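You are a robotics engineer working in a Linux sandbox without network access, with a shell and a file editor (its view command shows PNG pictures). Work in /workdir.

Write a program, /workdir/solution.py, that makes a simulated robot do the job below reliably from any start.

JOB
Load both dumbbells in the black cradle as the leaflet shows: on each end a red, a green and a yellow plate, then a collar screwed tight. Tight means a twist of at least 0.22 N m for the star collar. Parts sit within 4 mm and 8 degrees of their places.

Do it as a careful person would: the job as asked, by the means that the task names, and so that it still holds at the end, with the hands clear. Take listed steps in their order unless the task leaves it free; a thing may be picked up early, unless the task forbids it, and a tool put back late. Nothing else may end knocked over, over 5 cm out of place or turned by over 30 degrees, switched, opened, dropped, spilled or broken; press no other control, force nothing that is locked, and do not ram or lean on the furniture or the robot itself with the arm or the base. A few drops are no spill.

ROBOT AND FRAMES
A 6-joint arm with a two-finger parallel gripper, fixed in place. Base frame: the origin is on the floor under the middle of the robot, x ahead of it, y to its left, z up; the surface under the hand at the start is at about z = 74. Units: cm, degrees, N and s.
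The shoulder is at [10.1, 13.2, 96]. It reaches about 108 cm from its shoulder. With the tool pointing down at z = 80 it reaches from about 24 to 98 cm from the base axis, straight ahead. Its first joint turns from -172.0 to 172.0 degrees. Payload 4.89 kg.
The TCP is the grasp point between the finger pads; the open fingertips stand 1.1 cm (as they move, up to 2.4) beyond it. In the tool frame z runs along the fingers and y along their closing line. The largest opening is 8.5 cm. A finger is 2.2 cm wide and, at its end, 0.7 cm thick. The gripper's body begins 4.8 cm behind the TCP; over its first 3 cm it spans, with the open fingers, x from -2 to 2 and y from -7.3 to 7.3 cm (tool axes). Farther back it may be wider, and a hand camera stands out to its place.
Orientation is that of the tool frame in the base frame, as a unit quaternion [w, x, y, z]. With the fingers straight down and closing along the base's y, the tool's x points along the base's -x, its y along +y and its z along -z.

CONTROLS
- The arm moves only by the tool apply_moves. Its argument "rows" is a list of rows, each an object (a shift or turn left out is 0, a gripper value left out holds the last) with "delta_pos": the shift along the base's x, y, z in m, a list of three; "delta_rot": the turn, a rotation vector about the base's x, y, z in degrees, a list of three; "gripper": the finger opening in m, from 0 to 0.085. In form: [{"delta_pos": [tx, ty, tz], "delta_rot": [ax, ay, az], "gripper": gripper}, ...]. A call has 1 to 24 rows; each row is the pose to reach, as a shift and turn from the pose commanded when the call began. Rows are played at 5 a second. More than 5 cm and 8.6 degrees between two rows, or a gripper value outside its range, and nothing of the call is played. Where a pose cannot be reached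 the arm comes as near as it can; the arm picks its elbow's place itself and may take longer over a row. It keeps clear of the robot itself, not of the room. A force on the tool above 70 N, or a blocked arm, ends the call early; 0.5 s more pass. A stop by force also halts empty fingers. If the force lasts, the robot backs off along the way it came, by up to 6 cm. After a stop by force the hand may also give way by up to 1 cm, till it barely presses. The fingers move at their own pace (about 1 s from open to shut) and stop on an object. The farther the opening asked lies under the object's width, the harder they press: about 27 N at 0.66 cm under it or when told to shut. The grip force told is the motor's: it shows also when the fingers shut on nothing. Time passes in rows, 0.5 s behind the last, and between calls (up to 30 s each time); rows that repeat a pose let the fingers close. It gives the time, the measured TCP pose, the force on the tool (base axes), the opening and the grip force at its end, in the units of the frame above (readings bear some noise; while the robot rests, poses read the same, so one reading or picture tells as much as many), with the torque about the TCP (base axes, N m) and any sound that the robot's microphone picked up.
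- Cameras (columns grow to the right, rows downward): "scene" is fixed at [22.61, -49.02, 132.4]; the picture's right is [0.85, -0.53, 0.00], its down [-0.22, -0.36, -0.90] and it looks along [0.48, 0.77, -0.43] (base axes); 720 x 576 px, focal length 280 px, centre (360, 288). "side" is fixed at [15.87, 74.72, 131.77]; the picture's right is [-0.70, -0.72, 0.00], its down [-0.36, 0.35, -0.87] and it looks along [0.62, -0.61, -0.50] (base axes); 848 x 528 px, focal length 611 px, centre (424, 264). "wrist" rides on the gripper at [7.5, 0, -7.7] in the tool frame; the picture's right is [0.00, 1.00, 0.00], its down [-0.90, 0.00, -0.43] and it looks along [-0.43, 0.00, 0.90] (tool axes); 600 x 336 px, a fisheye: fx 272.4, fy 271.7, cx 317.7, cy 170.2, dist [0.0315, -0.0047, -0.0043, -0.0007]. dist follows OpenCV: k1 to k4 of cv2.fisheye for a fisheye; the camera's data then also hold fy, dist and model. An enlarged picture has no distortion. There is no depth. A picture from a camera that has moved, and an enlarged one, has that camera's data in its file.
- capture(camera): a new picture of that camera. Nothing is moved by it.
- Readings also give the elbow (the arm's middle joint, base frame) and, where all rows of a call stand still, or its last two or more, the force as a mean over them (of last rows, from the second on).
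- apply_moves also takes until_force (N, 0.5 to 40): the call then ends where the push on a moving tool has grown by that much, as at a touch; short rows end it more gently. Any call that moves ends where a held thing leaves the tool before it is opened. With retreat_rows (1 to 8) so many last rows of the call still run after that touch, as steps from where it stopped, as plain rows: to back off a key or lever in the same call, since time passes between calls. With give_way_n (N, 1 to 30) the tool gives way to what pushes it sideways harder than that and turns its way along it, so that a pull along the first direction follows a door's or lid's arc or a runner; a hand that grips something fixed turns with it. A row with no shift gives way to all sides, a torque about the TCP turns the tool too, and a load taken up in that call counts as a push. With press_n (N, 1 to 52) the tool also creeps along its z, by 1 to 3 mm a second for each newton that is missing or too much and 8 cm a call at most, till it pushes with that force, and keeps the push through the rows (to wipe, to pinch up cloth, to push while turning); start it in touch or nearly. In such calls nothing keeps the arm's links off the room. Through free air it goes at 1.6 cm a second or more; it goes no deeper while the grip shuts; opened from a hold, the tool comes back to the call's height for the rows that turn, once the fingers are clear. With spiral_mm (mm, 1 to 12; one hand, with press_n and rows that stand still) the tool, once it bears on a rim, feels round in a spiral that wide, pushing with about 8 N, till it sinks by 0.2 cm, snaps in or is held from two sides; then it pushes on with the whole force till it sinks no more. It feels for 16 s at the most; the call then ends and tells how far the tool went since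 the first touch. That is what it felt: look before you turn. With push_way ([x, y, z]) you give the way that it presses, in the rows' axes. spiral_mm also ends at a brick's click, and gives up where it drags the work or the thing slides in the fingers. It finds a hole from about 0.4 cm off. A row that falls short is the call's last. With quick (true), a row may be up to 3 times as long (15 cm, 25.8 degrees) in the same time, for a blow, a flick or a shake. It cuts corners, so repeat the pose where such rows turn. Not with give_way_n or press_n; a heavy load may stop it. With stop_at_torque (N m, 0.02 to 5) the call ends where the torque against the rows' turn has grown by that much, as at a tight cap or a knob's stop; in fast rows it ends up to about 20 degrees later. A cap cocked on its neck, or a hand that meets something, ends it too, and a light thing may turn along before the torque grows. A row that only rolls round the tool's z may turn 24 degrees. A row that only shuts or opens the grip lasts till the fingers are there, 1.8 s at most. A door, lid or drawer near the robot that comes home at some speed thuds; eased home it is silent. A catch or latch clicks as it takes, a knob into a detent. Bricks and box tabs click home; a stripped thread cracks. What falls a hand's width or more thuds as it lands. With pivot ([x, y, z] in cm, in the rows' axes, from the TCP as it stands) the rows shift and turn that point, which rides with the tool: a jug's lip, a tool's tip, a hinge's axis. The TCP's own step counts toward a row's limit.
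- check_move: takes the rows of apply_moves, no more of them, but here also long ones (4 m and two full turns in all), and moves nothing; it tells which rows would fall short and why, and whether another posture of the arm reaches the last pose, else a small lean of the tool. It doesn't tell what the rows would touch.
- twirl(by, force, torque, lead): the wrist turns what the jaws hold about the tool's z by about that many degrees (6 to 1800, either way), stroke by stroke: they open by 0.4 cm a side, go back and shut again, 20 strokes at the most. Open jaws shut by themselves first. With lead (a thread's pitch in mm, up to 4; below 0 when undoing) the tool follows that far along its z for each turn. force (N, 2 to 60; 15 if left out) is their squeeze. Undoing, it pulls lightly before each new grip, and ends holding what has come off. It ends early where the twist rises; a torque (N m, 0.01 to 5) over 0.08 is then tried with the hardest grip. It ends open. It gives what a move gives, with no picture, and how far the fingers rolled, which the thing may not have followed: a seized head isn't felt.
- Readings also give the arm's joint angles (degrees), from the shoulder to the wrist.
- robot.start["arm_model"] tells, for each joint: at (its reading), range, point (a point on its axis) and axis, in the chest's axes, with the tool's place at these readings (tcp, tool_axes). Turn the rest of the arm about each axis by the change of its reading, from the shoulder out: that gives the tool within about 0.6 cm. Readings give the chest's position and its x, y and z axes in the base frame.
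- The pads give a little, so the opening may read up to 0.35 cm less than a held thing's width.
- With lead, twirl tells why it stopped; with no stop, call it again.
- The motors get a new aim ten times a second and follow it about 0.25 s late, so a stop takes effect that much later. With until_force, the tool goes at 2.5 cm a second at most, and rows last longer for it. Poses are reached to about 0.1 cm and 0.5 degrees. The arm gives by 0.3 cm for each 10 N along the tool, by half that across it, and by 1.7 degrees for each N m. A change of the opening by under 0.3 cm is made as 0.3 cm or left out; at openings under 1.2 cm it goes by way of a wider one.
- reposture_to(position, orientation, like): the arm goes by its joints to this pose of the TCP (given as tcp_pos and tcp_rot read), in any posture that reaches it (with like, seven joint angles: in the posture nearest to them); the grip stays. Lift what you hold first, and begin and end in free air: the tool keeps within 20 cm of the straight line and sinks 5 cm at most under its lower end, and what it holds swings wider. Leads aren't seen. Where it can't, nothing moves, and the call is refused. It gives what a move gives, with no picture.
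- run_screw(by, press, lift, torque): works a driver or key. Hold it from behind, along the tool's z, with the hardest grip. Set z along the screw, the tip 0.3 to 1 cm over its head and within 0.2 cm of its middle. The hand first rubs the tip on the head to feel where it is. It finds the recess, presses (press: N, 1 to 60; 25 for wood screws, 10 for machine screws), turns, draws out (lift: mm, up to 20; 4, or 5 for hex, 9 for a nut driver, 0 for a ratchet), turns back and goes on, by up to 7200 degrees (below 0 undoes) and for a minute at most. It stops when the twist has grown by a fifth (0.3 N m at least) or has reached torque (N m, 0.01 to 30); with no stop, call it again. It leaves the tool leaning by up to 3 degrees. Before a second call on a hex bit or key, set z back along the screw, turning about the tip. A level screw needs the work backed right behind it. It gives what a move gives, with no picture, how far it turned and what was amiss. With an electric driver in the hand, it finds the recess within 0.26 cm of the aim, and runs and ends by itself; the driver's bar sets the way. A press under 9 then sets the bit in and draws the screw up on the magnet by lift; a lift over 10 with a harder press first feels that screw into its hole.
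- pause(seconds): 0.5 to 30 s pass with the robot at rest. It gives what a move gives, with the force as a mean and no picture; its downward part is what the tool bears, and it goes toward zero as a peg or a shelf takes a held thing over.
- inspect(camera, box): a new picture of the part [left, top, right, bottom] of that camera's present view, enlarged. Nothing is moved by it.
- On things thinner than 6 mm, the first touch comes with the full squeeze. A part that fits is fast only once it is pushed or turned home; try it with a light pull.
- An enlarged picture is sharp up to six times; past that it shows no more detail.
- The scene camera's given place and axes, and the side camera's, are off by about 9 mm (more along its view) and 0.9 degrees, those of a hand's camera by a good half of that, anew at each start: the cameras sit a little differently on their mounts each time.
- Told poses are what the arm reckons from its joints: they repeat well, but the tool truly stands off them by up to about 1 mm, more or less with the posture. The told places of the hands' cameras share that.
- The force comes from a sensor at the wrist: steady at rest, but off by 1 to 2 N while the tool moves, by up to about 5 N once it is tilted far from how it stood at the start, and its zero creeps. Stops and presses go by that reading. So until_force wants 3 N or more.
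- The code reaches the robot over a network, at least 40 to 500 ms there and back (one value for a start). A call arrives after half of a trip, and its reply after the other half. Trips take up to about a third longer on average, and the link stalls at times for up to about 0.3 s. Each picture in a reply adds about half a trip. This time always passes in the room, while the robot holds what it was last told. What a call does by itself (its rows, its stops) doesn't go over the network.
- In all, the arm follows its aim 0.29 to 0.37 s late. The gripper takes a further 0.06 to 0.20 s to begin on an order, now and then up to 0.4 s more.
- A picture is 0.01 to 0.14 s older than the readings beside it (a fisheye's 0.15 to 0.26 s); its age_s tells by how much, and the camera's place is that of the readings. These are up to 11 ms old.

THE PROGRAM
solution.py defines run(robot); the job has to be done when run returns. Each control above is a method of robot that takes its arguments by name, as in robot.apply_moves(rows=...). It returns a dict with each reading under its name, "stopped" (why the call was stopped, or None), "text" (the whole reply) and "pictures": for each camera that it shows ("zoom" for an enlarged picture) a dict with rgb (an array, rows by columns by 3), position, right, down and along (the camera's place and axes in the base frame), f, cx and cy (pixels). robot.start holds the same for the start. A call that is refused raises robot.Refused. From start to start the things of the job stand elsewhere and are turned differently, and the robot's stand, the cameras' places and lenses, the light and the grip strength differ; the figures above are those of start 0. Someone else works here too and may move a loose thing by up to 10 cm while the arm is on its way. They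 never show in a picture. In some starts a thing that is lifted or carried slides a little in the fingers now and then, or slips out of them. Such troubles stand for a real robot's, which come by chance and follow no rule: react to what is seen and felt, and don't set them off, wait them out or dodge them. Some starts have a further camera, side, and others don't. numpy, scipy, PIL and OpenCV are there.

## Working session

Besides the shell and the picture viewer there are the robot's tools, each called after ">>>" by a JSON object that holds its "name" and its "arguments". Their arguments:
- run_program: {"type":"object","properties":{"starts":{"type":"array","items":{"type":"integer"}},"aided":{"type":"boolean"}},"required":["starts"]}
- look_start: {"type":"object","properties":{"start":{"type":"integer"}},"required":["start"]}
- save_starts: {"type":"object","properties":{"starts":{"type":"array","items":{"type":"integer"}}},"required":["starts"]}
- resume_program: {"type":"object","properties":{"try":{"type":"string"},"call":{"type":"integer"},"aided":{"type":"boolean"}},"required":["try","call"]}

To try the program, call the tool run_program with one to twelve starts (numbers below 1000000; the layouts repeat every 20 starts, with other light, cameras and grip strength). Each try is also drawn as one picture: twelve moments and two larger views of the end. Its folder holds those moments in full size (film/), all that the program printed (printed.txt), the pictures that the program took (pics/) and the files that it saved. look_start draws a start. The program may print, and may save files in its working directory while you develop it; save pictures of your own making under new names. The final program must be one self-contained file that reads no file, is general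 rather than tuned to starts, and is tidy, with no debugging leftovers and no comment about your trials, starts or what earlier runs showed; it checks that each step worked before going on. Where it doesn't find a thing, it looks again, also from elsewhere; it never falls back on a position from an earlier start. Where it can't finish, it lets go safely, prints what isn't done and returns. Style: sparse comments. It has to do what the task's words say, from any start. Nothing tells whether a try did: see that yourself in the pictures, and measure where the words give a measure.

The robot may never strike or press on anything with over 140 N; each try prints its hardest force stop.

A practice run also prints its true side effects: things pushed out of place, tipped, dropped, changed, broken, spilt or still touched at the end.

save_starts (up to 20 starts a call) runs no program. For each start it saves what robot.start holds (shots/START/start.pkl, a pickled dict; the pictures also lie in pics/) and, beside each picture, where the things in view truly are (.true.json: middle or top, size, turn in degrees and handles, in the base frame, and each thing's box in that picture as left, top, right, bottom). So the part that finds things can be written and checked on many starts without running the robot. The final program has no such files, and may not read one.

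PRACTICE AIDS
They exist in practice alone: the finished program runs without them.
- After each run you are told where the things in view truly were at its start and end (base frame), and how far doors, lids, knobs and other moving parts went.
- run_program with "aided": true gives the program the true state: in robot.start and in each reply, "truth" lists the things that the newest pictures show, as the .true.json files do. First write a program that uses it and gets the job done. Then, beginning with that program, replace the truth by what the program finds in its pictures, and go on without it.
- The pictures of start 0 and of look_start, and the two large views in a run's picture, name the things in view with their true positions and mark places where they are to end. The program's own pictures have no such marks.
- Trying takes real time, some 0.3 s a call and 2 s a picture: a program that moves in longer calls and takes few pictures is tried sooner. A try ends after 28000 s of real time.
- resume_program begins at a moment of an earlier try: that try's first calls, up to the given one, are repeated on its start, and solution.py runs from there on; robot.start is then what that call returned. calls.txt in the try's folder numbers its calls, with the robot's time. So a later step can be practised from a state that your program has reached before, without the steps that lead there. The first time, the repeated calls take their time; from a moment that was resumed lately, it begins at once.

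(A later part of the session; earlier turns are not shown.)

```bash
cd /workdir; sed -n 1,340p src/h_job.py
```

```text
# ---------------------------------------------------------------- screwing

def collar_hand(side, turn):
    """Tool axes for a collar on a bar's end: leaning outward, and turned about the bar toward the robot."""
    return rot(Y, -turn) @ hand(-90 * side, COLLAR_LEAN - 90)


def arc(a, b):
    return np.linspace(a, b, int(abs(b - a) / 7.6) + 2)[1:]


class Spanner:
    """Works a collar with strokes of the hand about the bar; out is its distance from the bar's middle."""

    def __init__(self, arm, room, end):
        self.arm, self.side, self.out, self.free = arm, end[1], BAR_HALF, None
        self.axis, self.hold, runs = vec(end[0], 0, AXIS_Z), collar_hold(COLLAR_LEAN), [[]]
        for turn in np.arange(-30, 81, 2.5):
            path, R = [self.pose(turn, out)[0] for out in (COLLAR_SEAT - 0.3, CLEAR)], collar_hand(self.side, turn)
            if room.clearance(path, R, 7.0, 0.6) > 0.2 and room.gap(wrist_balls(arm, arm.joints(path[0], R))) > 1.2:
                runs[-1].append(turn)
            else:
                runs.append([])
        turns = max(runs, key=len)
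        if len(turns) < 10:
            raise Trouble('the end of a bar is out of reach')
        low = max(turns[0], min(-10, turns[-1] - 75))
        high = min(turns[-1], low + 75)
        self.first, self.last = (low, high)[::self.side]
        self.above = self.pose(np.clip(25, low, high), CLEAR + 1.1)[:2]

    def pose(self, turn, out, opening=None, sink=0.0):
        R = collar_hand(self.side, turn)
        return self.axis + (0, self.side * out, -sink) - R @ self.hold, R, opening

    def play(self, poses):
        if not self.arm.play(poses + poses[-1:] * 2):
            raise Trouble(self.arm.fault)

    def twist(self):
        """Torque on the tool against tightening."""
        arm = self.arm
        return self.side * (arm.torque + np.cross((arm.at - self.axis) / 100, arm.force))[1]

    def stroke(self, begin, push):
        poses = [self.pose(t, self.out - PITCH * abs(t - begin) / 360 - push, 0) for t in arc(begin, self.last)]
        self.out -= PITCH * abs(self.last - begin) / 360
        return poses

    def weigh(self, out):
        """Goes to the end of a stroke, touching nothing, and keeps what the force sensor reads there."""
        self.arm.go(*self.pose(self.last, out)[:2], step=1, rest=2)
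        self.free = self.arm.force

    def stays_on(self):
        """Whether the held collar resists a light pull at the end of a stroke."""
        for pull in np.arange(0.3, 1.0, 0.15):
            self.play([self.pose(self.last, self.out + pull)])
            note('pull', pull, self.side * (self.free - self.arm.force)[1])  #dbg
            if self.side * (self.free - self.arm.force)[1] > 4.5:
                self.play([self.pose(self.last, self.out + 0.1)])
                return True
        return False

    def start(self):
        """Turns a collar that stands on the bar's tip onto the thread; tells whether the thread has caught."""
        centre = self.arm.p + self.arm.R @ self.hold
        self.axis, self.out = centre * (1, 0, 1), self.side * centre[1]
        self.play(self.stroke(self.first, 0.05))
        note('started', self.out, self.axis, self.first, self.last, self.free, truth=(self.arm, 'collar'))  #dbg
        if self.stays_on():
            self.out += 0.1
            return True
        self.play([self.pose(t, self.out + 1.2) for t in (self.last, *arc(self.last, self.first))])
        return False

    def tighten(self, seat):
        """Runs the collar home from the end of a stroke, and turns on till the twist stays above the mark."""
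        arm, stiff = self.arm, 0
        arm.grip(7.0)
        self.hold = collar_hold(COLLAR_LEAN)
        begin, full = self.last - self.side * 30, self.last - self.side * min(abs(self.last - self.first), 60)
        while self.out > seat and stiff < 2:
            back = [self.pose(t, self.out, 7.0) for t in (*arc(self.last, begin), begin)]
            self.play(back + [self.pose(begin, self.out, 0)] * 2 + self.stroke(begin, 0.12))
            self.check_hold()
            twist, begin = self.twist(), full
            arm.grip(7.0)
            stiff = stiff + 1 if twist - self.twist() > TIGHT else 0
            note('stroke', self.out, twist - self.twist(), truth=(arm, 'collar'))  #dbg
        twists = []
        for _ in range(10):
            twists += self.wrench(full, max(self.out, seat))
            if np.mean(twists[-4:]) > 1.4 * TIGHT or len(twists) > 15 and np.mean(twists[-16:]) > 1.1 * TIGHT:
                return
        raise Trouble('the collar does not come tight')

    def wrench(self, begin, out):
        """One slow stroke that bears down a little; gives its twists, less what the open hand reads there."""
        turns, idle, twists = arc(begin, self.last), [], []
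        for turn in turns[::-1]:
            self.play([self.pose(turn, out, 7.0)])
            idle.insert(0, self.twist())
        self.play([self.pose(begin, out, 7.0)] * 2 + [self.pose(begin, out, 0)])
        for turn, zero in zip(turns, idle):
            self.play([self.pose(turn, out - 0.1, 0, 0.35)])
            twists.append(self.twist() - zero)
        note('wrench', out, np.array(twists), self.arm.opening, truth=(self.arm, 'collar'))  #dbg
        self.check_hold()
        self.arm.grip(7.0)
        return twists

    def check_hold(self):
        if self.arm.opening < COLLAR_WIDTHS[0]:
            raise Trouble('the collar is not on the bar')


# ---------------------------------------------------------------- the job

SEARCH = [(0, 0)] + [(0.3, angle) for angle in range(0, 360, 90)] + [(0.6, angle) for angle in range(30, 360, 60)]


class Job:
    def __init__(self, robot):
        self.arm = Arm(robot)
        self.bench = Bench(self.arm)
        self.taken, self.trouble = None, None
        self.unsettled, self.tight, self.checked = set(), set(), set()

    # ------------------------------------------------------------ handling

    def take(self, p, R, widths):
        """Goes round a part, shuts the fingers on it and remembers the place."""
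        arm = self.arm
        arm.go(R=R)
        arm.press(p, 9, 0.5)
        if np.linalg.norm(arm.p - p) > 0.3:
            raise Trouble('something is in the way of the fingers')
        self.close(widths)
        note('take', arm.opening, arm.force)  #dbg

    def close(self, widths):
        arm = self.arm
        opening = arm.opening
        arm.grip(0)
        self.taken = arm.p, arm.R, widths, opening
        self.check_hold()

    def check_hold(self):
        low, high = self.taken[2]
        if not low < self.arm.opening < high:
            raise Trouble('the part is not in the fingers')

    def release(self, opening):
        self.taken = None
        self.arm.grip(opening)

    def set_down(self, p, R, opening, height=SAFE_Z):
        arm = self.arm
        arm.travel(arm.overhead(p + 12 * Z, R, 0), R, height=height, rest=0)
        arm.go(p + 3.5 * Z, step=3)
        arm.press(p - 0.3 * Z, 5, 0.3)
        note('set down', p, arm.at - p)  #dbg
        self.check_hold()
        self.release(opening)

    def let_go(self):
        """Sets a part that is still held back where it was taken, opens the fingers and rises clear."""
        arm = self.arm
        arm.sync()
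        with suppress(Trouble):
            if self.taken:
                self.check_hold()
                p, R, _, opening = self.taken
                self.set_down(p, R, opening, 28)
        self.release(min(arm.opening + 0.8, 8.5))
        arm.move(arm.p - 3 * arm.R[:, 2], step=2)
        with suppress(Trouble):
            arm.rise()

    def feel_in(self, way, depth, enough, holds=lambda: True):
        """Presses a bore and a pin together: it follows the sideways push of their chamfers, or tries round about."""
        arm, start, R = self.arm, self.arm.p, self.arm.R
        for radius, angle in SEARCH:
            spot = start + radius * rot(way, angle) @ unit(np.cross(way, X))
            for _ in range(4):
                arm.go(spot, R, rest=2)
                free = arm.force
                arm.press(spot + depth * way, 5.5, 0.12)
                aside = np.cross(way, np.cross(arm.force - free, way))
                note('feel_in', spot - start, (arm.at - start) @ way, enough, arm.force - free)  #dbg
                if (arm.at - start) @ way > enough and holds():
                    return
                arm.go(spot + 0.2 * way, R)
                if np.linalg.norm(aside) < 1:
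                    break
                spot = spot + 0.1 * unit(aside)
        arm.go(start - way)
        raise Trouble('the bore was not found by feel')

    def touch(self, end, limit, force):
        """Pushes along a bar's end with a fingertip on either side of it; gives how far out they met something."""
        arm, (x, side) = self.arm, end
        for tilt in range(12, 45, 8):
            R = rot(Y, -tilt) @ hand(-90 * side, -30)
            origin = vec(x, 0, AXIS_Z) + rot(Y, -tilt) @ (0.4 * Z) - R @ (-1.1, 0, 2.3)
            start = origin + side * (15.2 if end in self.bench.collared else 14.3) * Y
            if arm.joints(vec(*start[:2], 21), R) is not None:
                break
        arm.travel(start, R, 3.2, 21)
        arm.press(origin + side * limit * Y, force, 0.3)
        met = side * (arm.at - origin)[1]
        note('touched', end, limit, met, arm.force)  #dbg
        arm.go(vec(arm.p[0], start[1], arm.p[2]), step=2)
        return met

    def plan_drag(self, centre, axes, radius, thick):
        """A fingertip's place in a lying part's bore, and the shift that draws the part toward the open."""
        room, rim = self.bench.room(centre), rim_balls(radius, centre + 0.2 * Z, axes)
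        shifts = [rot(Z, angle) @ X * length for angle in range(0, 360, 15) for length in (4, 7, 10)]
        shifts = [(room.gap(rim_balls(radius, centre + shift + 4 * Z, axes)), shift) for shift in shifts
                  if centre[0] + shift[0] > self.bench.edge[0] + radius]
        shifts = [item for item in shifts if room.gap(swept(rim, [0.3 * item[1], item[1]])) > 0]
        for _, shift in distinct(shifts, 2)[:8]:
            grasp, _ = best_grasp(room, centre, bore_options(thick), 1, shift)
            if grasp:
                return grasp, shift
        raise Trouble('a part lies where the hand has no room')

    def drag_out(self, centre, axes, radius, thick):
        """Draws a part that lies where it can't be gripped toward the open."""
        arm, (grasp, shift) = self.arm, self.plan_drag(centre, axes, radius, thick)
        note('drag', centre, shift, split_yaw(grasp.R))  #dbg
        arm.travel(grasp.near, grasp.R, 0)
        arm.go(grasp.p + 1.5 * Z)
        arm.press(grasp.p, 8, 0.2)
        arm.press(arm.p + shift, 25, 0.5)
        arm.go(arm.p + 1.5 * Z)
        arm.go(grasp.near + shift)
        self.bench.survey()

    # ------------------------------------------------------------ bars

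    def lay_bar(self, x):
        arm, bench = self.arm, self.bench
        if not bench.lying_bars:
            raise Trouble('a bar was not found')
        p, yaw = bench.refind_bar()
        grasp, _ = best_grasp(bench.room(p), p, bar_options(yaw))
        if grasp is None:
            raise Trouble('there is no room to take a bar')
        note('grasp', grasp.p, split_yaw(grasp.R), grasp.opening, _)  #dbg
        arm.travel(grasp.near, grasp.R, grasp.opening, rest=0)
        arm.go(grasp.p + 4 * Z, step=2, rest=2)
        now, _, found = fit_lying(arm.view(), bench.wood, bar_shine(), p, yaw, (6, 4, 3, 2))
        note('bar again', now, _, found, truth=(arm, 'bar'))  #dbg
        if found < 0.3 or np.linalg.norm(now - p) > 0.8:
            raise Trouble('a bar has been moved')
        self.take(grasp.p, grasp.R, BAR_WIDTHS)
        bench.lying_bars.pop(0)
        R = hand(90 * np.sign(split_yaw(grasp.R)[0]))
        arm.go(arm.p + 14 * Z, step=2)
        arm.cross(vec(x, 0, AXIS_Z + 5) - R @ grasp.hold, R, step=3)
        self.lower_bar(x, grasp.hold)

    def lower_bar(self, x, hold):
        arm = self.arm
        seat = vec(x, 0, AXIS_Z) - arm.R @ hold
        arm.go(seat + 2.2 * Z)
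        arm.press(seat - 0.8 * Z, 5, 0.2)
        note('lowered', arm.at - seat, arm.force, arm.torque, truth=(arm, 'bar'))  #dbg
        self.check_hold()
        self.release(5.5)
        arm.go(arm.p + 7 * Z)
        self.bench.check_bar(x)
        if x not in self.bench.cradled:
            raise Trouble('a bar does not lie in the cradle')

    def shift_bar(self, x):
        """Lifts a bar whose flange rides on the cradle, and lays it in again."""
        arm, R, hold = self.arm, hand(90), vec(0, 0, 0.7)
        p = vec(x, self.bench.cradled.pop(x), AXIS_Z + 0.4) - R @ hold
        arm.travel(p + 5 * Z, R, 5.5)
        self.take(p, R, BAR_WIDTHS)
        arm.go(arm.p + 2 * Z)
        self.lower_bar(x, hold)

    # ------------------------------------------------------------ plates

    def plan_tilt(self, plate, end, centre=None, hold=None):
        """The least tilt of the hand that serves the bar, and the rack too if a centre in it is given."""
        room, (x, side), best = self.bench.room(centre), end, (-np.inf, None)
        path = [vec(x, side * 15.2, 13 + plate.radius), vec(x, side * 15.2, AXIS_Z)]
        if centre is not None:
            path = [centre, vec(*centre[:2], 13 + plate.radius), *path]
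        for tilt in range(12, 43, 5):
            R = hand(0, -tilt)
            offset = R @ (plate_hold(plate, tilt) if hold is None else hold)
            along = [path[-1] - offset, vec(x, side * plate.release, AXIS_Z) - offset]
            gap = min(room.clearance([p - offset for p in path], R, 3.0),
                      room.clearance(along, R, plate.thick + 0.7, 1.5), 0.5)
            if gap > best[0] + 0.05:
                best = gap, tilt
        note('plate plan', centre, best)  #dbg
        if best[1] is None:
            raise Trouble(f'a {plate.colour} plate is out of reach')
        return best[1]

    def fetch_racked(self, plate, end):
        """Lifts a plate out of a rack; gives its centre in the tool frame."""
        arm, bench = self.arm, self.bench
        choices = [(np.sign(p[1]) != end[1], abs(p[1]), k) for k, (kind, p) in enumerate(bench.racked) if kind == plate]
        if not choices:
            raise Trouble(f'a {plate.colour} plate was not found')
        k = min(choices)[-1]
        centre = bench.racked[k][1]
        bench.doubted = [centre]
        tilt = self.plan_tilt(plate, end, centre)
        R, hold = hand(0, -tilt), plate_hold(plate, tilt)
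        arm.travel(vec(*centre[:2], 9.5 + plate.radius) - R @ hold, R, 3.0, 20, rest=2)
        now, axes, found = fit_plate([arm.view()], plate, centre, np.eye(3), [0.7, 0.7, 0.05, 3, 2], (9, 6, 4, 3, 2))
        note('racked', centre, now, turn_between(np.eye(3), axes), found)  #dbg
        if found < 0.4 or axes[1, 1] < 0.98:
            raise Trouble(f'a {plate.colour} plate does not stand in its slot')
        arm.go(now + (plate.radius - plate.tips + 1.5) * Z - R @ hold)
        self.take(now - R @ hold, R, plate.widths)
        bench.doubted = []
        bench.racked.pop(k)
        arm.go(vec(*now[:2], 13 + plate.radius) - R @ hold, step=2)
        return hold

    def plan_pinch(self, plate, centre, axes):
        room = self.bench.room(centre, more=[self.bench.table()])
        return best_grasp(room, centre, pinch_options(plate, axes), 0.8)[0]

    def approach_plate(self, plate, centre, axes, grasp, short):
        """Goes to a little short of a grasp and looks again; gives by how much the plate is off."""
        arm = self.arm
        arm.travel(grasp.near, grasp.R, grasp.opening, rest=0)
        arm.go(grasp.p + short * unit(grasp.near - grasp.p), step=2, rest=2)
```

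```bash
cd /workdir; sed -n 340,660p src/h_job.py; cat src/z_run.py; cat dev/dbg.py; cat build.sh
```

```text
        arm.go(grasp.p + short * unit(grasp.near - grasp.p), step=2, rest=2)
        now, _, found = fit_plate([arm.view()], plate, centre, axes, [0.15, 0.15, 0.15, 1, 1], (8, 6, 4, 3, 2))
        note('plate again', centre, now, found, truth=(arm, 'plate'))  #dbg
        if found < 0.25 or np.linalg.norm(now - centre) > 1:
            raise Trouble(f'a {plate.colour} plate has been moved')
        return now - centre

    def fetch_stray(self, k, end, grasp):
        """Lifts a plate that stands in no slot by its faces; gives its centre in the tool frame."""
        arm, bench = self.arm, self.bench
        plate, centre, axes = bench.strays[k]
        free_above = bench.room(centre).gap(swept(rim_balls(plate.radius, centre, axes), [2 * Z, 12 * Z])) > -0.3
        note('pinch', grasp.p, split_yaw(grasp.R), grasp.hold, free_above)  #dbg
        shift = self.approach_plate(plate, centre, axes, grasp, plate.radius - plate.tips + 1.5)
        arm.go(arm.p + shift)
        self.take(grasp.p + shift, grasp.R, plate.widths)
        bench.strays.pop(k)
        arm.go(arm.overhead(arm.p + 12 * Z, arm.R, 0) if free_above else grasp.near + Z, step=1.5)
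        R = hand(0, -self.plan_tilt(plate, end, hold=grasp.hold))
        arm.rise(28)
        arm.cross(arm.overhead(arm.p, R, 28), R, step=3)
        return grasp.hold

    def lay_on_edge(self, k):
        """Carries a lying plate by its wall to the table's edge, where its faces can be gripped."""
        arm, bench = self.arm, self.bench
        plate, centre, axes = bench.strays[k]
        room, (edge, slope) = bench.room(centre), bench.edge
        grasp, _ = best_grasp(room, centre, wall_options(plate, axes), 0.8)
        if grasp is None:
            return self.drag_out(centre, axes, plate.radius, plate.thick)
        there = None
        for y in sorted(range(-40, 41, 2), key=lambda y: abs(y + 30)):
            spot = vec(edge + slope * y + OVERHANG_MARGIN, y, plate.thick / 2)
            if room.gap(rim_balls(plate.radius, spot, FLAT)) > 0.6 and self.plan_pinch(plate, spot, FLAT):
                options = [(R, grasp.hold, *rest) for R, _, *rest in wall_options(plate, FLAT)]
                there, _ = best_grasp(room, spot, options, 0.8)
                if there:
                    break
        if there is None:
            raise Trouble('there is no room on the edge of the table')
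        note('wall', grasp.p, split_yaw(grasp.R), grasp.hold, spot, split_yaw(there.R))  #dbg
        shift, way = self.approach_plate(plate, centre, axes, grasp, 4), unit(grasp.p - grasp.near)
        arm.go(grasp.p + shift - (plate.thick + 0.3) * way, step=2)
        self.feel_in(way, plate.thick + 0.3, plate.thick)
        self.close((plate.radius - 1.4, plate.radius - 0.3))
        note('wall grip', arm.opening, arm.force)  #dbg
        bench.strays.pop(k)
        arm.go(arm.p - 5 * way, step=1)
        self.set_down(there.p, there.R, grasp.opening)
        arm.go(arm.p + 4 * Z, step=1)
        bench.examine(plate, spot)

    def plate_in_hand(self, plate, hold):
        """Where the held plate's centre is; only a clear slide or swing in the pads counts."""
        arm, view, expected = self.arm, self.arm.view(PLATE_ZOOM), self.arm.at + self.arm.axes @ hold
        best, off = 0.4, np.zeros(3)
        for swing in (0, 25, -25, 50, -50):
            guess = arm.at + arm.axes @ (0.9 * Z + rot(Y, swing) @ (hold - 0.9 * Z))
            centre, _, found = fit_plate([view], plate, guess, arm.axes, [1, 0.2, 1, 1, 1], (30, 20, 12, 8, 5, 3, 2))
            note('plate in hand', centre - expected, found, truth=(arm, 'plate'))  #dbg
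            if found > best:
                best, off = found, centre - expected
            if found > 0.75:
                break
        self.check_hold()
        return expected + off * (abs(off) > (0.5, 0.3, 0.25))

    def load_plate(self, plate, end):
        arm, bench, (x, side) = self.arm, self.bench, end
        strays = [k for k, stray in enumerate(bench.strays) if stray[0] == plate]
        if strays:
            grasp = self.plan_pinch(*bench.strays[strays[0]])
            if grasp is None:
                return self.lay_on_edge(strays[0])
            hold = self.fetch_stray(strays[0], end, grasp)
        else:
            hold = self.fetch_racked(plate, end)
        start = BAR_HALF + 0.8 + plate.thick / 2
        goal, R = vec(x, side * start, AXIS_Z), arm.R
        ready = goal + side * 0.6 * Y - R @ hold
        above = ready + (plate.radius + 2.5) * Z
        if strays or arm.p[1] * side < 0:
            arm.travel(above, R, height=above[2] + 5, rest=0)
        else:
            arm.go(above, step=3, rest=0)
        arm.go(ready, step=3, rest=2)
        arm.go(arm.p + goal - self.plate_in_hand(plate, hold))
        y = arm.p[1]
        self.feel_in(-side * Y, 1.9, 1.45)
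        self.taken = None
        self.unsettled.add(side)
        depth = start - plate.release + (0.6 if plate is RED else 0)
        push = arm.press(vec(arm.p[0], y - side * depth, arm.p[2]), 11, 0.3)
        bench.loaded[end][plate] = start - side * (y - arm.at[1])
        note('home', push, bench.loaded[end][plate], arm.force, truth=(arm, 'plate'))  #dbg
        if push > 3:
            arm.move(arm.p + side * push / 70 * Y)
        self.release(plate.thick + 0.7)
        arm.go(arm.p + (plate.radius - plate.tips + 2.5) * Z, step=2)

    def settle(self, plate, side):
        """Looks at the newest plates of one side, and pushes home those that stand off."""
        self.bench.check_stacks(side)
        loose = [x for x in (-BAR_X, BAR_X) if self.bench.loaded[x, side].get(plate, 0) > plate.seat + 0.5]
        for x in loose:
            self.touch((x, side), plate.seat + plate.thick / 2 - 0.8, 11)
        if any(plate not in self.bench.loaded[x, side] for x in (BAR_X, -BAR_X)):
            raise Trouble(f'a {plate.colour} plate is not on its bar')
        if not loose:
            self.unsettled.discard(side)

    # ------------------------------------------------------------ collars

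    def fetch_collar(self, k, yaw, grasp):
        arm, bench = self.arm, self.bench
        p = bench.lying_collars[k]
        note('grasp', grasp.p, split_yaw(grasp.R), grasp.near - grasp.p, grasp.opening)  #dbg
        arm.travel(grasp.near, grasp.R, grasp.opening, rest=0)
        arm.go(grasp.p + 3.5 * unit(grasp.near - grasp.p), step=2, rest=2)
        now, turn, found = fit_collar(arm.view(), p, rot(Z, yaw), (0.3, 0.3, 6))
        note('collar again', p, now, turn, found, truth=(arm, 'collar'))  #dbg
        if found < 0.3 or np.linalg.norm(now - p) > 0.8 or abs(turn) > 10:
            raise Trouble('a collar has been moved')
        self.take(grasp.p + (now - p) / 2, grasp.R, COLLAR_WIDTHS)
        bench.lying_collars.pop(k)
        arm.go(grasp.near, step=2)

    def fit_to_mount(self, p):
        """Whether a collar at p can be taken for mounting once the plates are on, however it is turned."""
        room = self.bench.room(p, finished=True)
        return all(collar_grasp(room, p, mounting_options(yaw), 1)[1] > 0.6 for yaw in (0, 20, 40))

    def open_spot(self, room, R, hold):
        """The pose that lays a collar, which a hand with the axes R holds flat, on an open spot."""
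        heading = split_yaw(R)[0]
        options = [(rot(Z, yaw - heading) @ R, hold, 7.0, Z, abs(yaw - heading) / 600) for yaw in range(-150, 151, 30)]
        for spot in filter(self.fit_to_mount, self.bench.free_spots()[:12]):
            there, _ = collar_grasp(room, spot, options)
            if there:
                return there
        raise Trouble('there is no open spot for a collar')

    def lay_collar(self, there):
        self.set_down(there.p, there.R, there.opening)
        self.bench.lying_collars.append(there.p + there.R @ there.hold)
        self.arm.go(there.near)

    def bring_out_collar(self, k):
        """Moves a collar to an open spot."""
        p, yaw = self.bench.refind_collar(k)
        room = self.bench.room(p)
        grasp, _ = collar_grasp(room, p, moving_options(yaw))
        if grasp is None:
            return self.drag_out(p, FLAT, COLLAR_TIPS / 2, COLLAR_H)
        there = self.open_spot(room, grasp.R, grasp.hold)
        self.fetch_collar(k, yaw, grasp)
        self.lay_collar(there)

    def collar_in_hand(self, hold):
        """The held collar's centre in the tool frame, or None if it has tipped; only a clear slide counts."""
        arm, view, up = self.arm, self.arm.view(COLLAR_ZOOM), Z @ hand(0, COLLAR_LEAN)
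        slide = np.cross(up, Y)
        expected, axes = arm.at + arm.axes @ hold, arm.axes @ np.array([Y, slide, up]).T
        fits = {tip: fit_collar(view, expected, axes @ rot(X, tip), (0.1, 0.5, 6)) for tip in range(-36, 43, 6)}
        tip = max(fits, key=lambda tip: fits[tip][2])
        centre, _, found = fits[0]
        off = (centre - expected) @ arm.axes @ slide
        note('collar in hand', off, found, tip, fits[tip][2], truth=(arm, 'collar'))  #dbg
        self.check_hold()
        return hold + off * slide * (found > 0.4 and abs(off) > 0.25) if -6 <= tip <= 12 else None

    def mount_collar(self, end):
        arm, bench, side = self.arm, self.bench, end[1]
        spanner = Spanner(arm, bench.room(finished=True), end)
        if not bench.lying_collars:
            raise Trouble('a collar was not found')
        shift = self.stack_top(end) - (COLLAR_SEAT - COLLAR_H / 2)
        k = int(np.argmax([side * p[1] for p in bench.lying_collars]))
        p, yaw = bench.refind_collar(k)
        grasp, _ = collar_grasp(bench.room(p), p, mounting_options(yaw, -90 * side))
        if grasp is None:
            return self.bring_out_collar(k)
        self.fetch_collar(k, yaw, grasp)
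        ready = BAR_HALF + min(shift, 0.3) + 0.6 + COLLAR_H / 2
        arm.travel(*spanner.above)
        spanner.weigh(CLEAR)
        arm.go(*spanner.pose(spanner.first, ready)[:2], rest=2)
        hold = self.collar_in_hand(grasp.hold)
        if hold is None:
            arm.go(*spanner.above)
            return self.lay_collar(self.open_spot(bench.room(), grasp.R, grasp.hold))
        spanner.hold = hold
        arm.go(*spanner.pose(spanner.first, ready)[:2])
        self.feel_in(-side * Y, 2.0, 0.8, spanner.start)
        self.taken = None
        bench.collared.append(end)
        self.screw_home(end, spanner, COLLAR_SEAT + shift)

    def resume_collar(self, end):
        """Goes on with a collar that is on its bar already; one that has missed the thread is taken off."""
        arm, bench = self.arm, self.bench
        spanner = Spanner(arm, bench.room(finished=True), end)
        seat = self.stack_top(end) + COLLAR_H / 2
        spanner.out = seat + self.collar_gap(end, seat)
        arm.travel(*spanner.above, 7.0)
        arm.go(*spanner.pose(spanner.last, CLEAR)[:2])
        spanner.weigh(spanner.out)
        arm.grip(0)
        spanner.check_hold()
        if spanner.stays_on():
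            return self.screw_home(end, spanner, seat)
        there = self.open_spot(bench.room(), hand(-90 * end[1], COLLAR_LEAN), spanner.hold)
        arm.go(*spanner.pose(spanner.last, CLEAR)[:2], step=0.5)
        self.taken = there.p, there.R, COLLAR_WIDTHS, there.opening
        bench.collared.remove(end)
        arm.go(*spanner.above)
        self.lay_collar(there)

    def screw_home(self, end, spanner, seat):
        spanner.tighten(seat)
        self.arm.go(self.arm.p + end[1] * 2.5 * Y, step=1)
        self.arm.go(*spanner.above, step=2)
        if self.collar_gap(end, self.stack_top(end) + COLLAR_H / 2) > 0.4:
            raise Trouble('a collar stands off its plates')
        self.tight.add(end)

    def stack_top(self, end):
        """How far out the outer face of an end's last plate is seen."""
        self.bench.check_stacks(end[1])
        if YELLOW not in self.bench.loaded[end]:
            raise Trouble('a plate is not on its bar')
        return self.bench.loaded[end][YELLOW] + YELLOW.thick / 2

    def collar_gap(self, end, seat):
        """How far a collar stands off its seat, by a light touch."""
        gap = self.touch(end, seat - 0.3, 4) - COLLAR_H / 2 - seat
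        note('collar gap', gap)  #dbg
        if gap < -0.8:
            self.bench.collared.remove(end)
            raise Trouble('a collar is not on its bar')
        return gap

    def check_dumbbell(self, x):
        """Looks whether all plates of a dumbbell are on it and drawn together."""
        length = sum(self.stack_top((x, side)) for side in (1, -1))
        note('length', x, length)  #dbg
        if length > 2 * COLLAR_SEAT - COLLAR_H + 0.6:
            self.tight -= {(x, 1), (x, -1)}
            raise Trouble('the plates of a dumbbell are not drawn together')
        self.checked.add(x)

    # ------------------------------------------------------------ all of it

    def next_step(self):
        """The first thing that the leaflet asks for and that is not done yet, as (step, arguments...)."""
        bench = self.bench
        for x in (BAR_X, -BAR_X):
            if x not in bench.cradled:
                return self.lay_bar, x
            if abs(bench.cradled[x]) > 0.42:
                return self.shift_bar, x
        for plate, side in product(PLATES, (1, -1)):
            ends = [(BAR_X, side), (-BAR_X, side)]
            for end in ends:
                if plate not in bench.loaded[end]:
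                    return self.load_plate, plate, end
            if side in self.unsettled and all(list(bench.loaded[end])[-1] == plate for end in ends):
                return self.settle, plate, side
        for end in ENDS:
            if end not in self.tight:
                return self.resume_collar if end in bench.collared else self.mount_collar, end
        for x in (BAR_X, -BAR_X):
            if x not in self.checked:
                return self.check_dumbbell, x
        return None

    def attempt(self, step, *arguments):
        """Runs a step; after any trouble in it, frees the hand and takes stock anew."""
        try:
            note('STEP', step.__name__, arguments)  #dbg
            step(*arguments)
        except Trouble as trouble:
            note('TROUBLE', trouble)  #dbg
            self.trouble = str(trouble)
            self.let_go()
            with suppress(Trouble):
                self.bench.survey()

    def work(self, pictures):
        bench = self.bench
        try:
            bench.locate(pictures)
        except Trouble:
            bench.locate(bench.look_round() + pictures)
        for turn in range(7):
            cramped = [k for k, p in enumerate(bench.lying_collars) if not self.fit_to_mount(p)]
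            if not cramped:
                break
            self.attempt(self.bring_out_collar, cramped[turn % len(cramped)])
        tries = Counter()
        while step := self.next_step():
            tries[step] += 1
            if tries[step] > 9:
                raise Trouble(self.trouble or 'a step makes no headway')
            self.attempt(*step)
        self.arm.travel(vec(-18, 0, 30), DOWN, 8.5)

    def undone(self):
        bench = self.bench
        plates = sum(len(PLATES) - len(stack) for stack in bench.loaded.values())
        return (f'{2 - len(bench.cradled)} bar(s) to lay in, {plates} plate(s) to load, '
                f'{len(ENDS) - len(self.tight)} collar(s) to tighten')


def run(robot):
    robot = SPY.attach(robot)  #dbg
    job = Job(robot)
    try:
        job.work(list(robot.start['pictures'].values()))
    except Trouble as trouble:
        job.let_go()
        print(f'Not done: {job.undone()}; {trouble}.')
    else:
        print('Both dumbbells are loaded and their collars are tight.')
    SPY.finish(job)  #dbg
import pickle as _pk, time as _time, traceback as _tb
class Spy:
    def attach(s, robot):
        s.r=robot; s.start=robot.start; s.Refused=robot.Refused; s.n=0; s.last=robot.start; s.tag=''; s.calls=0; s.log=open('log.txt','w'); s.truth=None; s.rep=open('replies.txt','w'); s.pos={}
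        _pk.dump(robot.start,open('start.pkl','wb')); return s
    def finish(s, job):
        note('END')
    def __getattr__(s,name):
        f=getattr(s.r,name)
        def g(**kw):
            r=f(**kw); s.calls+=1
            if r.get('pictures') and name in('capture','inspect'):
                d={k:v for k,v in r.items() if k!='text'}; d['state']={k:v for k,v in s.last.items() if k not in('pictures','text','arm_model')}; d['kw']=kw; d['call']=s.calls
                fr=[x for x in _tb.walk_stack(__import__("sys")._getframe())]; d['tag']='/'.join(x[0].f_code.co_name for x in fr[:5] if x[0].f_code.co_name not in('view','g','look'))
                arm=[x[0].f_locals['self'] for x in fr if type(x[0].f_locals.get('self')).__name__=='Arm']
                if arm: d['cal']=(arm[0].frame.origin,arm[0].frame.yaw,arm[0].eye)
                d['pictures']={k:dict(v,rgb=cv2.imencode('.png',v['rgb'])[1]) for k,v in r['pictures'].items()}
                _pk.dump(d,open('shot_%03d.pkl'%s.n,'wb')); note('   shot',s.n,d['tag']); s.n+=1
            if 'truth' in r:
                s.truth=r['truth']
            print(s.calls,name,{k:(len(v) if k=='rows' else v) for k,v in kw.items()},'t',r.get('clock'),'p',r.get('tcp_pos'),'F',r.get('wrist_force'),r.get('mean force'),'T',r.get('ft_torque'),'w',r.get('gripper_width'),'|',r.get('stopped'),'|',r.get('sound'),file=s.rep,flush=True)
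            if 'truth' in r and 'tcp_pos' in r:
                near=sorted((np.linalg.norm(np.subtract(t['centre'],r['tcp_pos'])),k) for k,t in enumerate(r['truth']) if any(w in t['name'] for w in('plate','collar','bar')))
                if near and near[0][0]<25: t=r['truth'][near[0][1]]; print('      near',t['name'],t['centre'],t['yaw'],t['tilt'],file=s.rep,flush=True)
            if 'tcp_pos' in r: s.last=r
            st=r.get('stopped')
            if (st and 'until_force' not in kw) or r.get('sound') or (st and 'left' in st): note('   !!',st,'| sound:',r.get('sound'))
            return r
        return g
SPY=Spy()
def _f(v):
    if isinstance(v,(float,np.floating)): return '%.2f'%v
    if isinstance(v,np.ndarray): return '['+' '.join('%.2f'%x for x in v.ravel())+']'
    if isinstance(v,(list,tuple)): return '('+' '.join(_f(x) for x in v)+')'
    if isinstance(v,Plate): return v.colour
    return str(v)
def note(*a,truth=None):
    s=' '.join(_f(v) for v in a)
    if truth and SPY.truth:
        arm,name=truth
        T=[(np.linalg.norm(arm.frame.local(t['centre'])-arm.at),k) for k,t in enumerate(SPY.truth) if name in t['name']]
        if T and min(T)[0]<12:
            t=SPY.truth[min(T)[1]]; c=arm.frame.local(t['centre'])
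            s+=' T bench %s tool %s yaw %s tilt %s'%(_f(c),_f((c-arm.at)@arm.axes),t['yaw'],t['tilt'])
    print('%4d %6.1f'%(SPY.calls,SPY.last.get('clock',0)),s,file=SPY.log,flush=True)
#!/bin/bash
cd /workdir
if [ "$1" = final ]; then cat src/*.py | grep -v '#dbg$' > solution.py; else cat src/[a-y]_*.py dev/dbg.py ${2:-src/z_run.py} > solution.py; fi
python3 -m py_compile solution.py && wc -l solution.py
```

```bash
cd /workdir; ls runs | tail -15; grep -v "shot\|cradled\|racks\| stack" runs/025_start28/log.txt | awk '$1>=380' | cut -c1-220 | head -70
```

```text
022_start19
023_start10
024_start10
025_start21
025_start22
025_start23
025_start24
025_start26
025_start28
025_start30
025_start31
025_start32
025_start34
025_start35
025_start37
 384  635.1 touched (7.00 1) 8.70 9.25 [3.88 7.39 -1.68]
 385  637.1 STEP settle (green 1)
 388  643.1 STEP load_plate (green (7.00 -1))
 388  643.1 plate plan [7.50 -23.75 5.55] (0.50 12)
 390  647.1 racked [7.50 -23.75 5.55] [7.48 -23.94 5.55] [0.10 -0.00 0.17] 0.88
 394  655.3 take 1.27 [1.26 -0.00 -0.60]
 398  661.7 plate in hand [0.07 0.04 0.06] 0.89 T bench [6.84 -15.10 10.49] tool [0.94 0.02 4.71] yaw -112.0 tilt 90
 401  669.4 feel_in [0.00 0.00 0.00] 1.90 1.45 [-0.33 0.33 0.37]
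 402  672.1 home -0.05 11.01 [0.81 -0.11 -6.13] T bench [6.95 -11.10 10.49] tool [0.87 0.00 4.73] yaw -115.0 tilt 90
 404  675.9 STEP load_plate (green (-7.00 -1))
 404  675.9 plate plan [7.50 -37.25 5.55] (0.50 12)
 406  679.0 racked [7.50 -37.25 5.55] [7.49 -37.11 5.55] [-0.07 0.00 0.01] 0.84
 410  687.0 take 1.27 [0.58 -0.73 -0.81]
 413  694.1    !! stopped in row 5: the held thing left the tool; the commanded pose is now the measured one | sound: None
 413  694.1 TROUBLE stopped in row 5: the held thing left the tool; the commanded pose is now the measured one
 428  717.1 stray? green 0.76 [-4.50 -15.50 6.00]
 434  733.9 examined green [-6.98 -15.20 5.13] [-0.00 1.00 0.00] 0.72
 434  733.9 stock () ((0.78 [-3.64 -28.57 0.90] -22.56) (0.70 [-21.26 7.72 0.90] 22.40) (0.67 [-15.94 25.99 0.90] 27.04) (0.52 [-16.89 34.97 0.90] 20.81))
 434  733.9 STEP load_plate (green (-7.00 -1))
 435  733.9 pinch [-3.92 -15.20 8.74] (0.10 [0.00 0.35 0.00]) [1.65 0.00 4.43] True
 439  741.3 plate again [-6.98 -15.20 5.13] [-7.00 -15.21 5.07] 0.94 T bench [-7.06 -15.29 5.09] tool [1.69 -0.04 8.58] yaw 2.0 tilt 90
 443  749.3 take 1.27 [-0.24 -0.40 1.39]
 444  752.3 plate plan None (0.50 12)
 450  760.1 plate in hand [0.24 0.09 -0.06] 0.99 T bench [-6.86 -15.19 10.39] tool [1.56 -0.01 4.54] yaw -1.0 tilt 89
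 455  769.2 feel_in [0.00 0.00 0.00] 1.12 1.45 [-0.54 -4.95 0.94]
 459  776.8 feel_in [-0.05 0.00 0.09] 1.18 1.45 [-0.71 -4.09 0.46]
 464  785.3 feel_in [0.00 0.00 -0.30] 0.81 1.45 [-0.77 -4.93 0.89]
 465  786.7    !! stopped in row 2: the held thing left the tool; the commanded pose is now the measured one | sound: None
 465  786.7 TROUBLE stopped in row 2: the held thing left the tool; the commanded pose is now the measured one
 480  809.8 stray? green 0.73 [-4.00 -14.50 6.00]
 486  826.3 examined green [-6.23 -14.27 5.16] [0.00 -1.00 0.00] 0.69
 486  826.3 stock () ((0.77 [-3.65 -28.53 0.90] -22.42) (0.69 [-21.24 7.73 0.90] -38.24) (0.68 [-16.02 25.91 0.90] 29.14) (0.51 [-16.86 35.42 0.90] -37.58))
 486  826.3 STEP load_plate (green (-7.00 -1))
 489  826.3 pinch [-10.84 -14.27 6.25] (-179.74 [0.00 0.98 -0.00]) [1.65 0.00 4.43] True
 493  836.2 plate again [-6.23 -14.27 5.16] [-6.19 -14.28 5.11] 0.97 T bench [-6.26 -14.39 5.09] tool [1.61 0.15 8.54] yaw 0.0 tilt 90
 497  844.0 take 1.27 [2.89 1.26 -4.09]
 498  847.0 plate plan None (0.50 12)
 500  850.5 TROUBLE the arm fell short
 504  856.8 STEP load_plate (green (-7.00 -1))
 504  856.8 TROUBLE a green plate was not found
 507  860.8 STEP load_plate (green (-7.00 -1))
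 507  860.8 TROUBLE a green plate was not found
 510  865.1 STEP load_plate (green (-7.00 -1))
 510  865.1 TROUBLE a green plate was not found
 513  869.3 STEP load_plate (green (-7.00 -1))
 513  869.3 TROUBLE a green plate was not found
 516  873.5 STEP load_plate (green (-7.00 -1))
 516  873.5 TROUBLE a green plate was not found
 519  877.7 STEP load_plate (green (-7.00 -1))
 519  877.7 TROUBLE a green plate was not found
 524  885.1 END
```

```bash
cd /workdir; awk '/^[0-9]/{n=$1} n>=484 && n<=530' runs/025_start28/replies.txt | cut -c1-260
```

```text
484 inspect {'camera': 'wrist', 'box': [190, 0, 446, 230]} t None p None F None None T None w None | None | None
485 apply_moves {'rows': 14} t 826.3 p [70.87, -10.94, 101.29] F [0.5, -1.5, -1.4] [0.41, -1.4, -1.24] T [0.13, 0.01, 0.01] w 8.47 | None | None
      near dumbbell bar [72.0, -8.0, 84.5] 0.0 90
486 inspect {'camera': 'wrist', 'box': [190, 0, 446, 230]} t None p None F None None T None w None | None | None
487 check_move {'rows': 16} t None p None F None None T None w None | None | None
488 check_move {'rows': 16} t None p None F None None T None w None | None | None
489 check_move {'rows': 13} t None p None F None None T None w None | None | None
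490 apply_moves {'rows': 20} t 832.4 p [60.76, -22.15, 97.02] F [2.3, 2.2, -4.2] None T [-0.13, -0.35, -0.19] w 2.89 | None | None
      near large red plate [72.0, -15.6, 84.4] 0.0 90
491 apply_moves {'rows': 5} t 834.2 p [60.71, -22.21, 85.24] F [2.6, 1.9, -4.3] None T [-0.1, -0.34, -0.14] w 2.89 | None | None
      near large red plate [72.0, -15.6, 84.4] 0.0 90
492 apply_moves {'rows': 6} t 836.2 p [64.8, -22.18, 82.49] F [2.3, 1.8, -4.4] [2.48, 1.68, -4.27] T [-0.09, -0.36, -0.14] w 2.89 | None | None
      near medium green plate [72.8, -22.3, 79.1] 0.0 90
493 capture {'camera': 'wrist'} t None p None F None None T None w None | None | None
494 apply_moves {'rows': 2} t 837.6 p [64.89, -22.23, 82.49] F [2.2, 1.8, -4.6] None T [-0.08, -0.4, -0.13] w 2.89 | None | None
      near medium green plate [72.8, -22.3, 79.1] 0.0 90
495 apply_moves {'rows': 2} t 838.8 p [64.89, -22.23, 82.49] F [2.3, 1.8, -4.7] None T [-0.09, -0.4, -0.13] w 2.89 | None | None
      near medium green plate [72.8, -22.3, 79.1] 0.0 90
496 apply_moves {'rows': 12, 'until_force': 9} t 842.0 p [68.27, -22.19, 80.17] F [2.5, 1.9, -3.9] [2.4, 1.92, -4.18] T [-0.11, -0.29, -0.14] w 2.89 | None | None
      near medium green plate [72.8, -22.3, 79.1] 0.0 90
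497 apply_moves {'rows': 4} t 844.0 p [68.28, -22.21, 80.19] F [3.2, 0.9, -3.8] [2.89, 1.26, -4.09] T [-0.1, -0.32, -0.15] w 1.27 | None | None
      near medium green plate [72.8, -22.2, 79.0] -1.0 89
498 apply_moves {'rows': 11} t 847.0 p [68.23, -22.17, 92.14] F [2.7, 1.6, -9.8] None T [-0.09, -0.17, -0.13] w 1.27 | None | None
      near medium green plate [72.8, -22.2, 91.0] -2.0 89
499 apply_moves {'rows': 4} t 848.6 p [68.2, -22.2, 102.0] F [2.6, 1.9, -9.0] None T [-0.08, -0.09, -0.14] w 1.27 | None | None
      near medium green plate [72.7, -22.2, 100.8] -2.0 89
500 apply_moves {'rows': 24} t 850.5 p [68.18, -22.3, 101.99] F [2.0, 0.1, -7.9] None T [-0.03, 0.08, -0.06] w 1.27 | None | None
      near medium green plate [72.0, -24.2, 100.0] -29.0 89
501 apply_moves {'rows': 24} t 851.5 p [68.19, -22.3, 102.0] F [1.9, -0.1, -8.0] None T [-0.01, 0.08, -0.04] w 1.27 | None | None
      near medium green plate [72.0, -24.2, 100.0] -29.0 89
502 apply_moves {'rows': 4} t 853.5 p [68.19, -22.29, 101.99] F [1.6, 0.1, -3.6] [1.81, 0.03, -4.44] T [-0.15, -0.18, -0.01] w 2.07 | None | None
      near large red plate [72.0, -15.6, 84.4] -1.0 90
503 apply_moves {'rows': 4} t 855.1 p [66.27, -21.41, 104.12] F [2.2, 0.3, -3.6] None T [-0.18, -0.14, -0.1] w 2.07 | None | None
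      near large red plate [72.0, -15.6, 84.4] -1.0 90
504 apply_moves {'rows': 24} t 856.8 p [66.28, -21.41, 104.1] F [1.9, 0.2, -2.7] None T [-0.11, -0.09, -0.06] w 8.47 | None | None
      near large red plate [72.0, -15.6, 84.4] -1.0 90
505 apply_moves {'rows': 4} t 858.4 p [66.28, -21.41, 104.11] F [2.2, 0.4, -2.9] [2.15, 0.24, -3.0] T [-0.13, -0.06, -0.08] w 8.47 | None | None
      near large red plate [72.0, -15.6, 84.4] -1.0 90
506 apply_moves {'rows': 3} t 859.8 p [64.35, -20.39, 106.23] F [2.0, 0.1, -3.5] None T [-0.15, -0.15, -0.06] w 8.47 | None | None
      near large red plate [72.0, -15.6, 84.4] -1.0 90
507 apply_moves {'rows': 24} t 860.8 p [64.36, -20.39, 106.22] F [2.3, 0.2, -3.3] None T [-0.15, -0.1, -0.08] w 8.47 | None | None
      near large red plate [72.0, -15.6, 84.4] -1.0 90
508 apply_moves {'rows': 4} t 862.4 p [64.36, -20.39, 106.22] F [2.2, -0.1, -3.4] [2.12, 0.0, -3.36] T [-0.12, -0.13, -0.04] w 8.47 | None | None
      near large red plate [72.0, -15.6, 84.4] -1.0 90
509 apply_moves {'rows': 4} t 864.1 p [62.4, -19.37, 108.23] F [2.1, 0.1, -3.3] None T [-0.15, -0.11, -0.07] w 8.47 | None | None
510 apply_moves {'rows': 24} t 865.1 p [62.41, -19.38, 108.34] F [2.3, 0.3, -3.9] None T [-0.19, -0.15, -0.11] w 8.47 | None | None
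511 apply_moves {'rows': 4} t 866.7 p [62.41, -19.37, 108.34] F [2.2, 0.6, -3.8] [2.34, 0.54, -3.86] T [-0.21, -0.14, -0.12] w 8.47 | None | None
512 apply_moves {'rows': 4} t 868.2 p [60.57, -18.3, 110.41] F [1.9, 0.2, -3.7] None T [-0.15, -0.17, -0.07] w 8.47 | None | None
513 apply_moves {'rows': 24} t 869.3 p [60.57, -18.32, 110.42] F [1.9, -0.1, -3.5] None T [-0.11, -0.15, -0.03] w 8.47 | None | None
514 apply_moves {'rows': 4} t 870.9 p [60.58, -18.3, 110.42] F [2.1, -0.1, -3.5] [1.98, -0.02, -3.38] T [-0.14, -0.13, -0.04] w 8.47 | None | None
515 apply_moves {'rows': 4} t 872.4 p [58.75, -17.33, 112.57] F [1.8, -0.3, -3.2] None T [-0.09, -0.14, 0.01] w 8.47 | None | None
516 apply_moves {'rows': 24} t 873.5 p [58.75, -17.33, 112.57] F [2.1, 0.0, -3.3] None T [-0.13, -0.1, -0.06] w 8.47 | None | None
517 apply_moves {'rows': 4} t 875.1 p [58.75, -17.33, 112.58] F [2.3, -0.1, -3.1] [2.06, -0.11, -3.25] T [-0.12, -0.07, -0.05] w 8.47 | None | None
518 apply_moves {'rows': 4} t 876.7 p [56.92, -16.27, 114.66] F [2.2, -0.3, -3.2] None T [-0.08, -0.08, -0.05] w 8.47 | None | None
519 apply_moves {'rows': 24} t 877.7 p [56.94, -16.27, 114.64] F [2.1, -0.2, -3.3] None T [-0.1, -0.1, -0.06] w 8.47 | None | None
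520 apply_moves {'rows': 4} t 879.3 p [56.94, -16.27, 114.64] F [2.1, 0.0, -3.1] [2.13, -0.21, -3.2] T [-0.1, -0.09, -0.06] w 8.47 | None | None
521 apply_moves {'rows': 4} t 880.9 p [55.07, -15.33, 116.74] F [2.1, -0.1, -3.4] None T [-0.13, -0.12, -0.04] w 8.47 | None | None
522 apply_moves {'rows': 24} t 881.9 p [55.11, -15.32, 116.68] F [2.1, 0.2, -3.5] None T [-0.17, -0.12, -0.07] w 8.47 | None | None
523 apply_moves {'rows': 4} t 883.5 p [55.1, -15.31, 116.66] F [1.8, 0.2, -3.6] [1.72, 0.27, -3.48] T [-0.17, -0.17, -0.07] w 8.47 | None | None
524 apply_moves {'rows': 4} t 885.1 p [53.22, -14.26, 118.82] F [2.0, 0.2, -3.2] None T [-0.17, -0.12, -0.07] w 8.47 | None | None
```

```bash
cd /workdir; for d in runs/025_start*; do echo "== $d"; grep "feel_in\|TROUBLE" $d/log.txt | awk '{ if ($3=="feel_in") { if ($4=="[0.00" && $5=="0.00" && $6=="0.00]" && $7+0>$8+0) next; } print }' | cut -c1-150; done | head -150
```

```text
== runs/025_start21
 335  538.6 TROUBLE stopped in row 4: the held thing left the tool; the commanded pose is now the measured one
 387  638.4 TROUBLE something is in the way of the fingers
 445  753.0 TROUBLE something is in the way of the fingers
 500  857.8 TROUBLE something is in the way of the fingers
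 545  949.9 TROUBLE a green plate has been moved
 597 1060.2 TROUBLE the part is not in the fingers
 659 1179.1 TROUBLE something is in the way of the fingers
 734 1325.6 feel_in [0.00 0.00 0.00] 1.45 1.45 [0.54 5.25 1.62]
 740 1336.9 feel_in [0.03 0.00 0.09] 1.43 1.45 [-1.02 4.64 -1.09]
 746 1348.1 feel_in [-0.04 0.00 0.02] 1.45 1.45 [-1.02 4.84 0.88]
 749 1355.7 feel_in [-0.11 0.00 0.09] 1.86 1.45 [-0.78 0.57 -0.71]
 873 1615.1 feel_in [0.00 0.00 0.00] 1.35 1.45 [-4.04 4.44 -0.41]
 878 1625.7 feel_in [-0.10 0.00 -0.01] 1.84 1.45 [-1.14 1.54 -1.09]
 917 1706.8 TROUBLE a yellow plate was not found
1075 2095.1 TROUBLE a collar has been moved
== runs/025_start22
 287  374.2 feel_in [0.00 0.00 0.00] 1.10 1.45 [-0.87 5.09 0.83]
 293  383.9 feel_in [-0.07 0.00 0.07] 1.14 1.45 [-2.58 5.30 -0.44]
 296  391.1 feel_in [-0.17 0.00 0.05] 1.90 1.45 [0.04 0.60 -0.13]
 370  536.6 TROUBLE stopped in row 5: the held thing left the tool; the commanded pose is now the measured one
 392  573.9 TROUBLE stopped in row 7: the held thing left the tool; the commanded pose is now the measured one
 415  612.6 TROUBLE the part is not in the fingers
 508  786.5 feel_in [0.00 0.00 0.00] 0.82 1.45 [0.97 -3.85 -1.61]
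 513  794.6 feel_in [0.05 0.00 -0.09] 0.87 1.45 [0.77 -4.93 -2.02]
 517  801.7 feel_in [0.09 0.00 -0.18] 0.95 1.45 [-2.15 -3.83 -1.38]
 522  810.3 feel_in [0.00 0.00 -0.23] 1.04 1.45 [-1.21 -4.87 -2.02]
 527  818.9 feel_in [0.00 0.00 -0.30] 1.12 1.45 [1.13 -4.67 -2.10]
 530  826.0 feel_in [0.05 0.00 -0.39] 1.87 1.45 [-0.01 -0.61 0.06]
 699 1148.3 feel_in [0.00 0.00 0.00] 0.66 0.80 [1.69 3.89 1.23]
 705 1157.6 feel_in [0.08 0.00 0.06] 0.82 0.80 [0.59 5.06 1.88]
 712 1178.0 TROUBLE the collar is not on the bar
== runs/025_start23
  55   76.9 TROUBLE a collar has been moved
 261  459.3 TROUBLE stopped in row 6: the held thing left the tool; the commanded pose is now the measured one
 287  511.3 TROUBLE stopped in row 5: the held thing left the tool; the commanded pose is now the measured one
 329  592.1 feel_in [0.00 0.00 0.00] 1.36 1.45 [-1.15 5.21 1.78]
 332  600.0 feel_in [-0.05 0.00 0.08] 1.87 1.45 [-0.16 0.94 -0.26]
 507  979.5 feel_in [0.00 0.00 0.00] 0.90 1.45 [-1.37 -4.03 -1.09]
 510  987.4 feel_in [-0.08 0.00 -0.06] 1.87 1.45 [-0.34 -0.00 0.04]
 638 1329.4 TROUBLE stopped in row 7: the held thing left the tool; the commanded pose is now the measured one
== runs/025_start24
 424  765.5 feel_in [0.00 0.00 0.00] 1.00 1.45 [-0.66 -4.43 -0.75]
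 430  775.8 feel_in [0.00 0.00 -0.30] 0.88 1.45 [-0.04 -5.69 1.65]
 436  786.1 feel_in [-0.00 0.00 -0.20] 1.03 1.45 [-3.13 -6.15 1.43]
 443  799.3 feel_in [-0.09 0.00 -0.16] 1.94 1.45 [-0.99 -1.61 2.59]
== runs/025_start26
 535  837.4 feel_in [0.00 0.00 0.00] 1.45 1.45 [-0.10 5.53 2.55]
 866 1620.7 TROUBLE stopped in row 5: the held thing left the tool; the commanded pose is now the measured one
== runs/025_start28
 224  313.5 feel_in [0.00 0.00 0.00] 1.32 1.45 [2.35 4.56 0.79]
 227  320.8 feel_in [0.09 0.00 0.03] 1.91 1.45 [0.12 0.50 0.46]
 238  344.9 TROUBLE stopped in row 6: the held thing left the tool; the commanded pose is now the measured one
 338  542.8 TROUBLE stopped in row 5: the held thing left the tool; the commanded pose is now the measured one
 413  694.1 TROUBLE stopped in row 5: the held thing left the tool; the commanded pose is now the measured one
 455  769.2 feel_in [0.00 0.00 0.00] 1.12 1.45 [-0.54 -4.95 0.94]
 459  776.8 feel_in [-0.05 0.00 0.09] 1.18 1.45 [-0.71 -4.09 0.46]
 464  785.3 feel_in [0.00 0.00 -0.30] 0.81 1.45 [-0.77 -4.93 0.89]
 465  786.7 TROUBLE stopped in row 2: the held thing left the tool; the commanded pose is now the measured one
 500  850.5 TROUBLE the arm fell short
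 504  856.8 TROUBLE a green plate was not found
 507  860.8 TROUBLE a green plate was not found
 510  865.1 TROUBLE a green plate was not found
 513  869.3 TROUBLE a green plate was not found
 516  873.5 TROUBLE a green plate was not found
 519  877.7 TROUBLE a green plate was not found
== runs/025_start30
  93  146.3 TROUBLE a collar has been moved
 349  517.6 TROUBLE stopped in row 6: the held thing left the tool; the commanded pose is now the measured one
 458  745.0 TROUBLE stopped in row 6: the held thing left the tool; the commanded pose is now the measured one
 648 1121.7 feel_in [0.00 0.00 0.00] 1.03 1.45 [-1.16 4.10 2.16]
 653 1130.7 feel_in [-0.05 0.00 0.09] 1.10 1.45 [-1.41 4.10 3.06]
 660 1143.6 feel_in [-0.09 0.00 0.18] 1.85 1.45 [-0.01 0.66 0.56]
== runs/025_start31
 212  298.3 TROUBLE a bar has been moved
== runs/025_start32
 346  547.8 TROUBLE stopped in row 5: the held thing left the tool; the commanded pose is now the measured one
== runs/025_start34
 597 1209.1 TROUBLE the collar is not on the bar
== runs/025_start35
 145  230.7 TROUBLE stopped in row 6: the held thing left the tool; the commanded pose is now the measured one
 231  394.1 TROUBLE stopped in row 6: the held thing left the tool; the commanded pose is now the measured one
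 303  534.1 TROUBLE stopped in row 6: the held thing left the tool; the commanded pose is now the measured one
 603 1179.2 TROUBLE a collar has been moved
 631 1231.4 TROUBLE stopped in row 6: the held thing left the tool; the commanded pose is now the measured one
== runs/025_start37
 493  762.3 feel_in [0.00 0.00 0.00] 0.96 1.45 [-2.28 -5.14 -0.65]
 496  769.5 feel_in [-0.10 0.00 -0.03] 1.90 1.45 [-1.12 -0.80 0.21]
```

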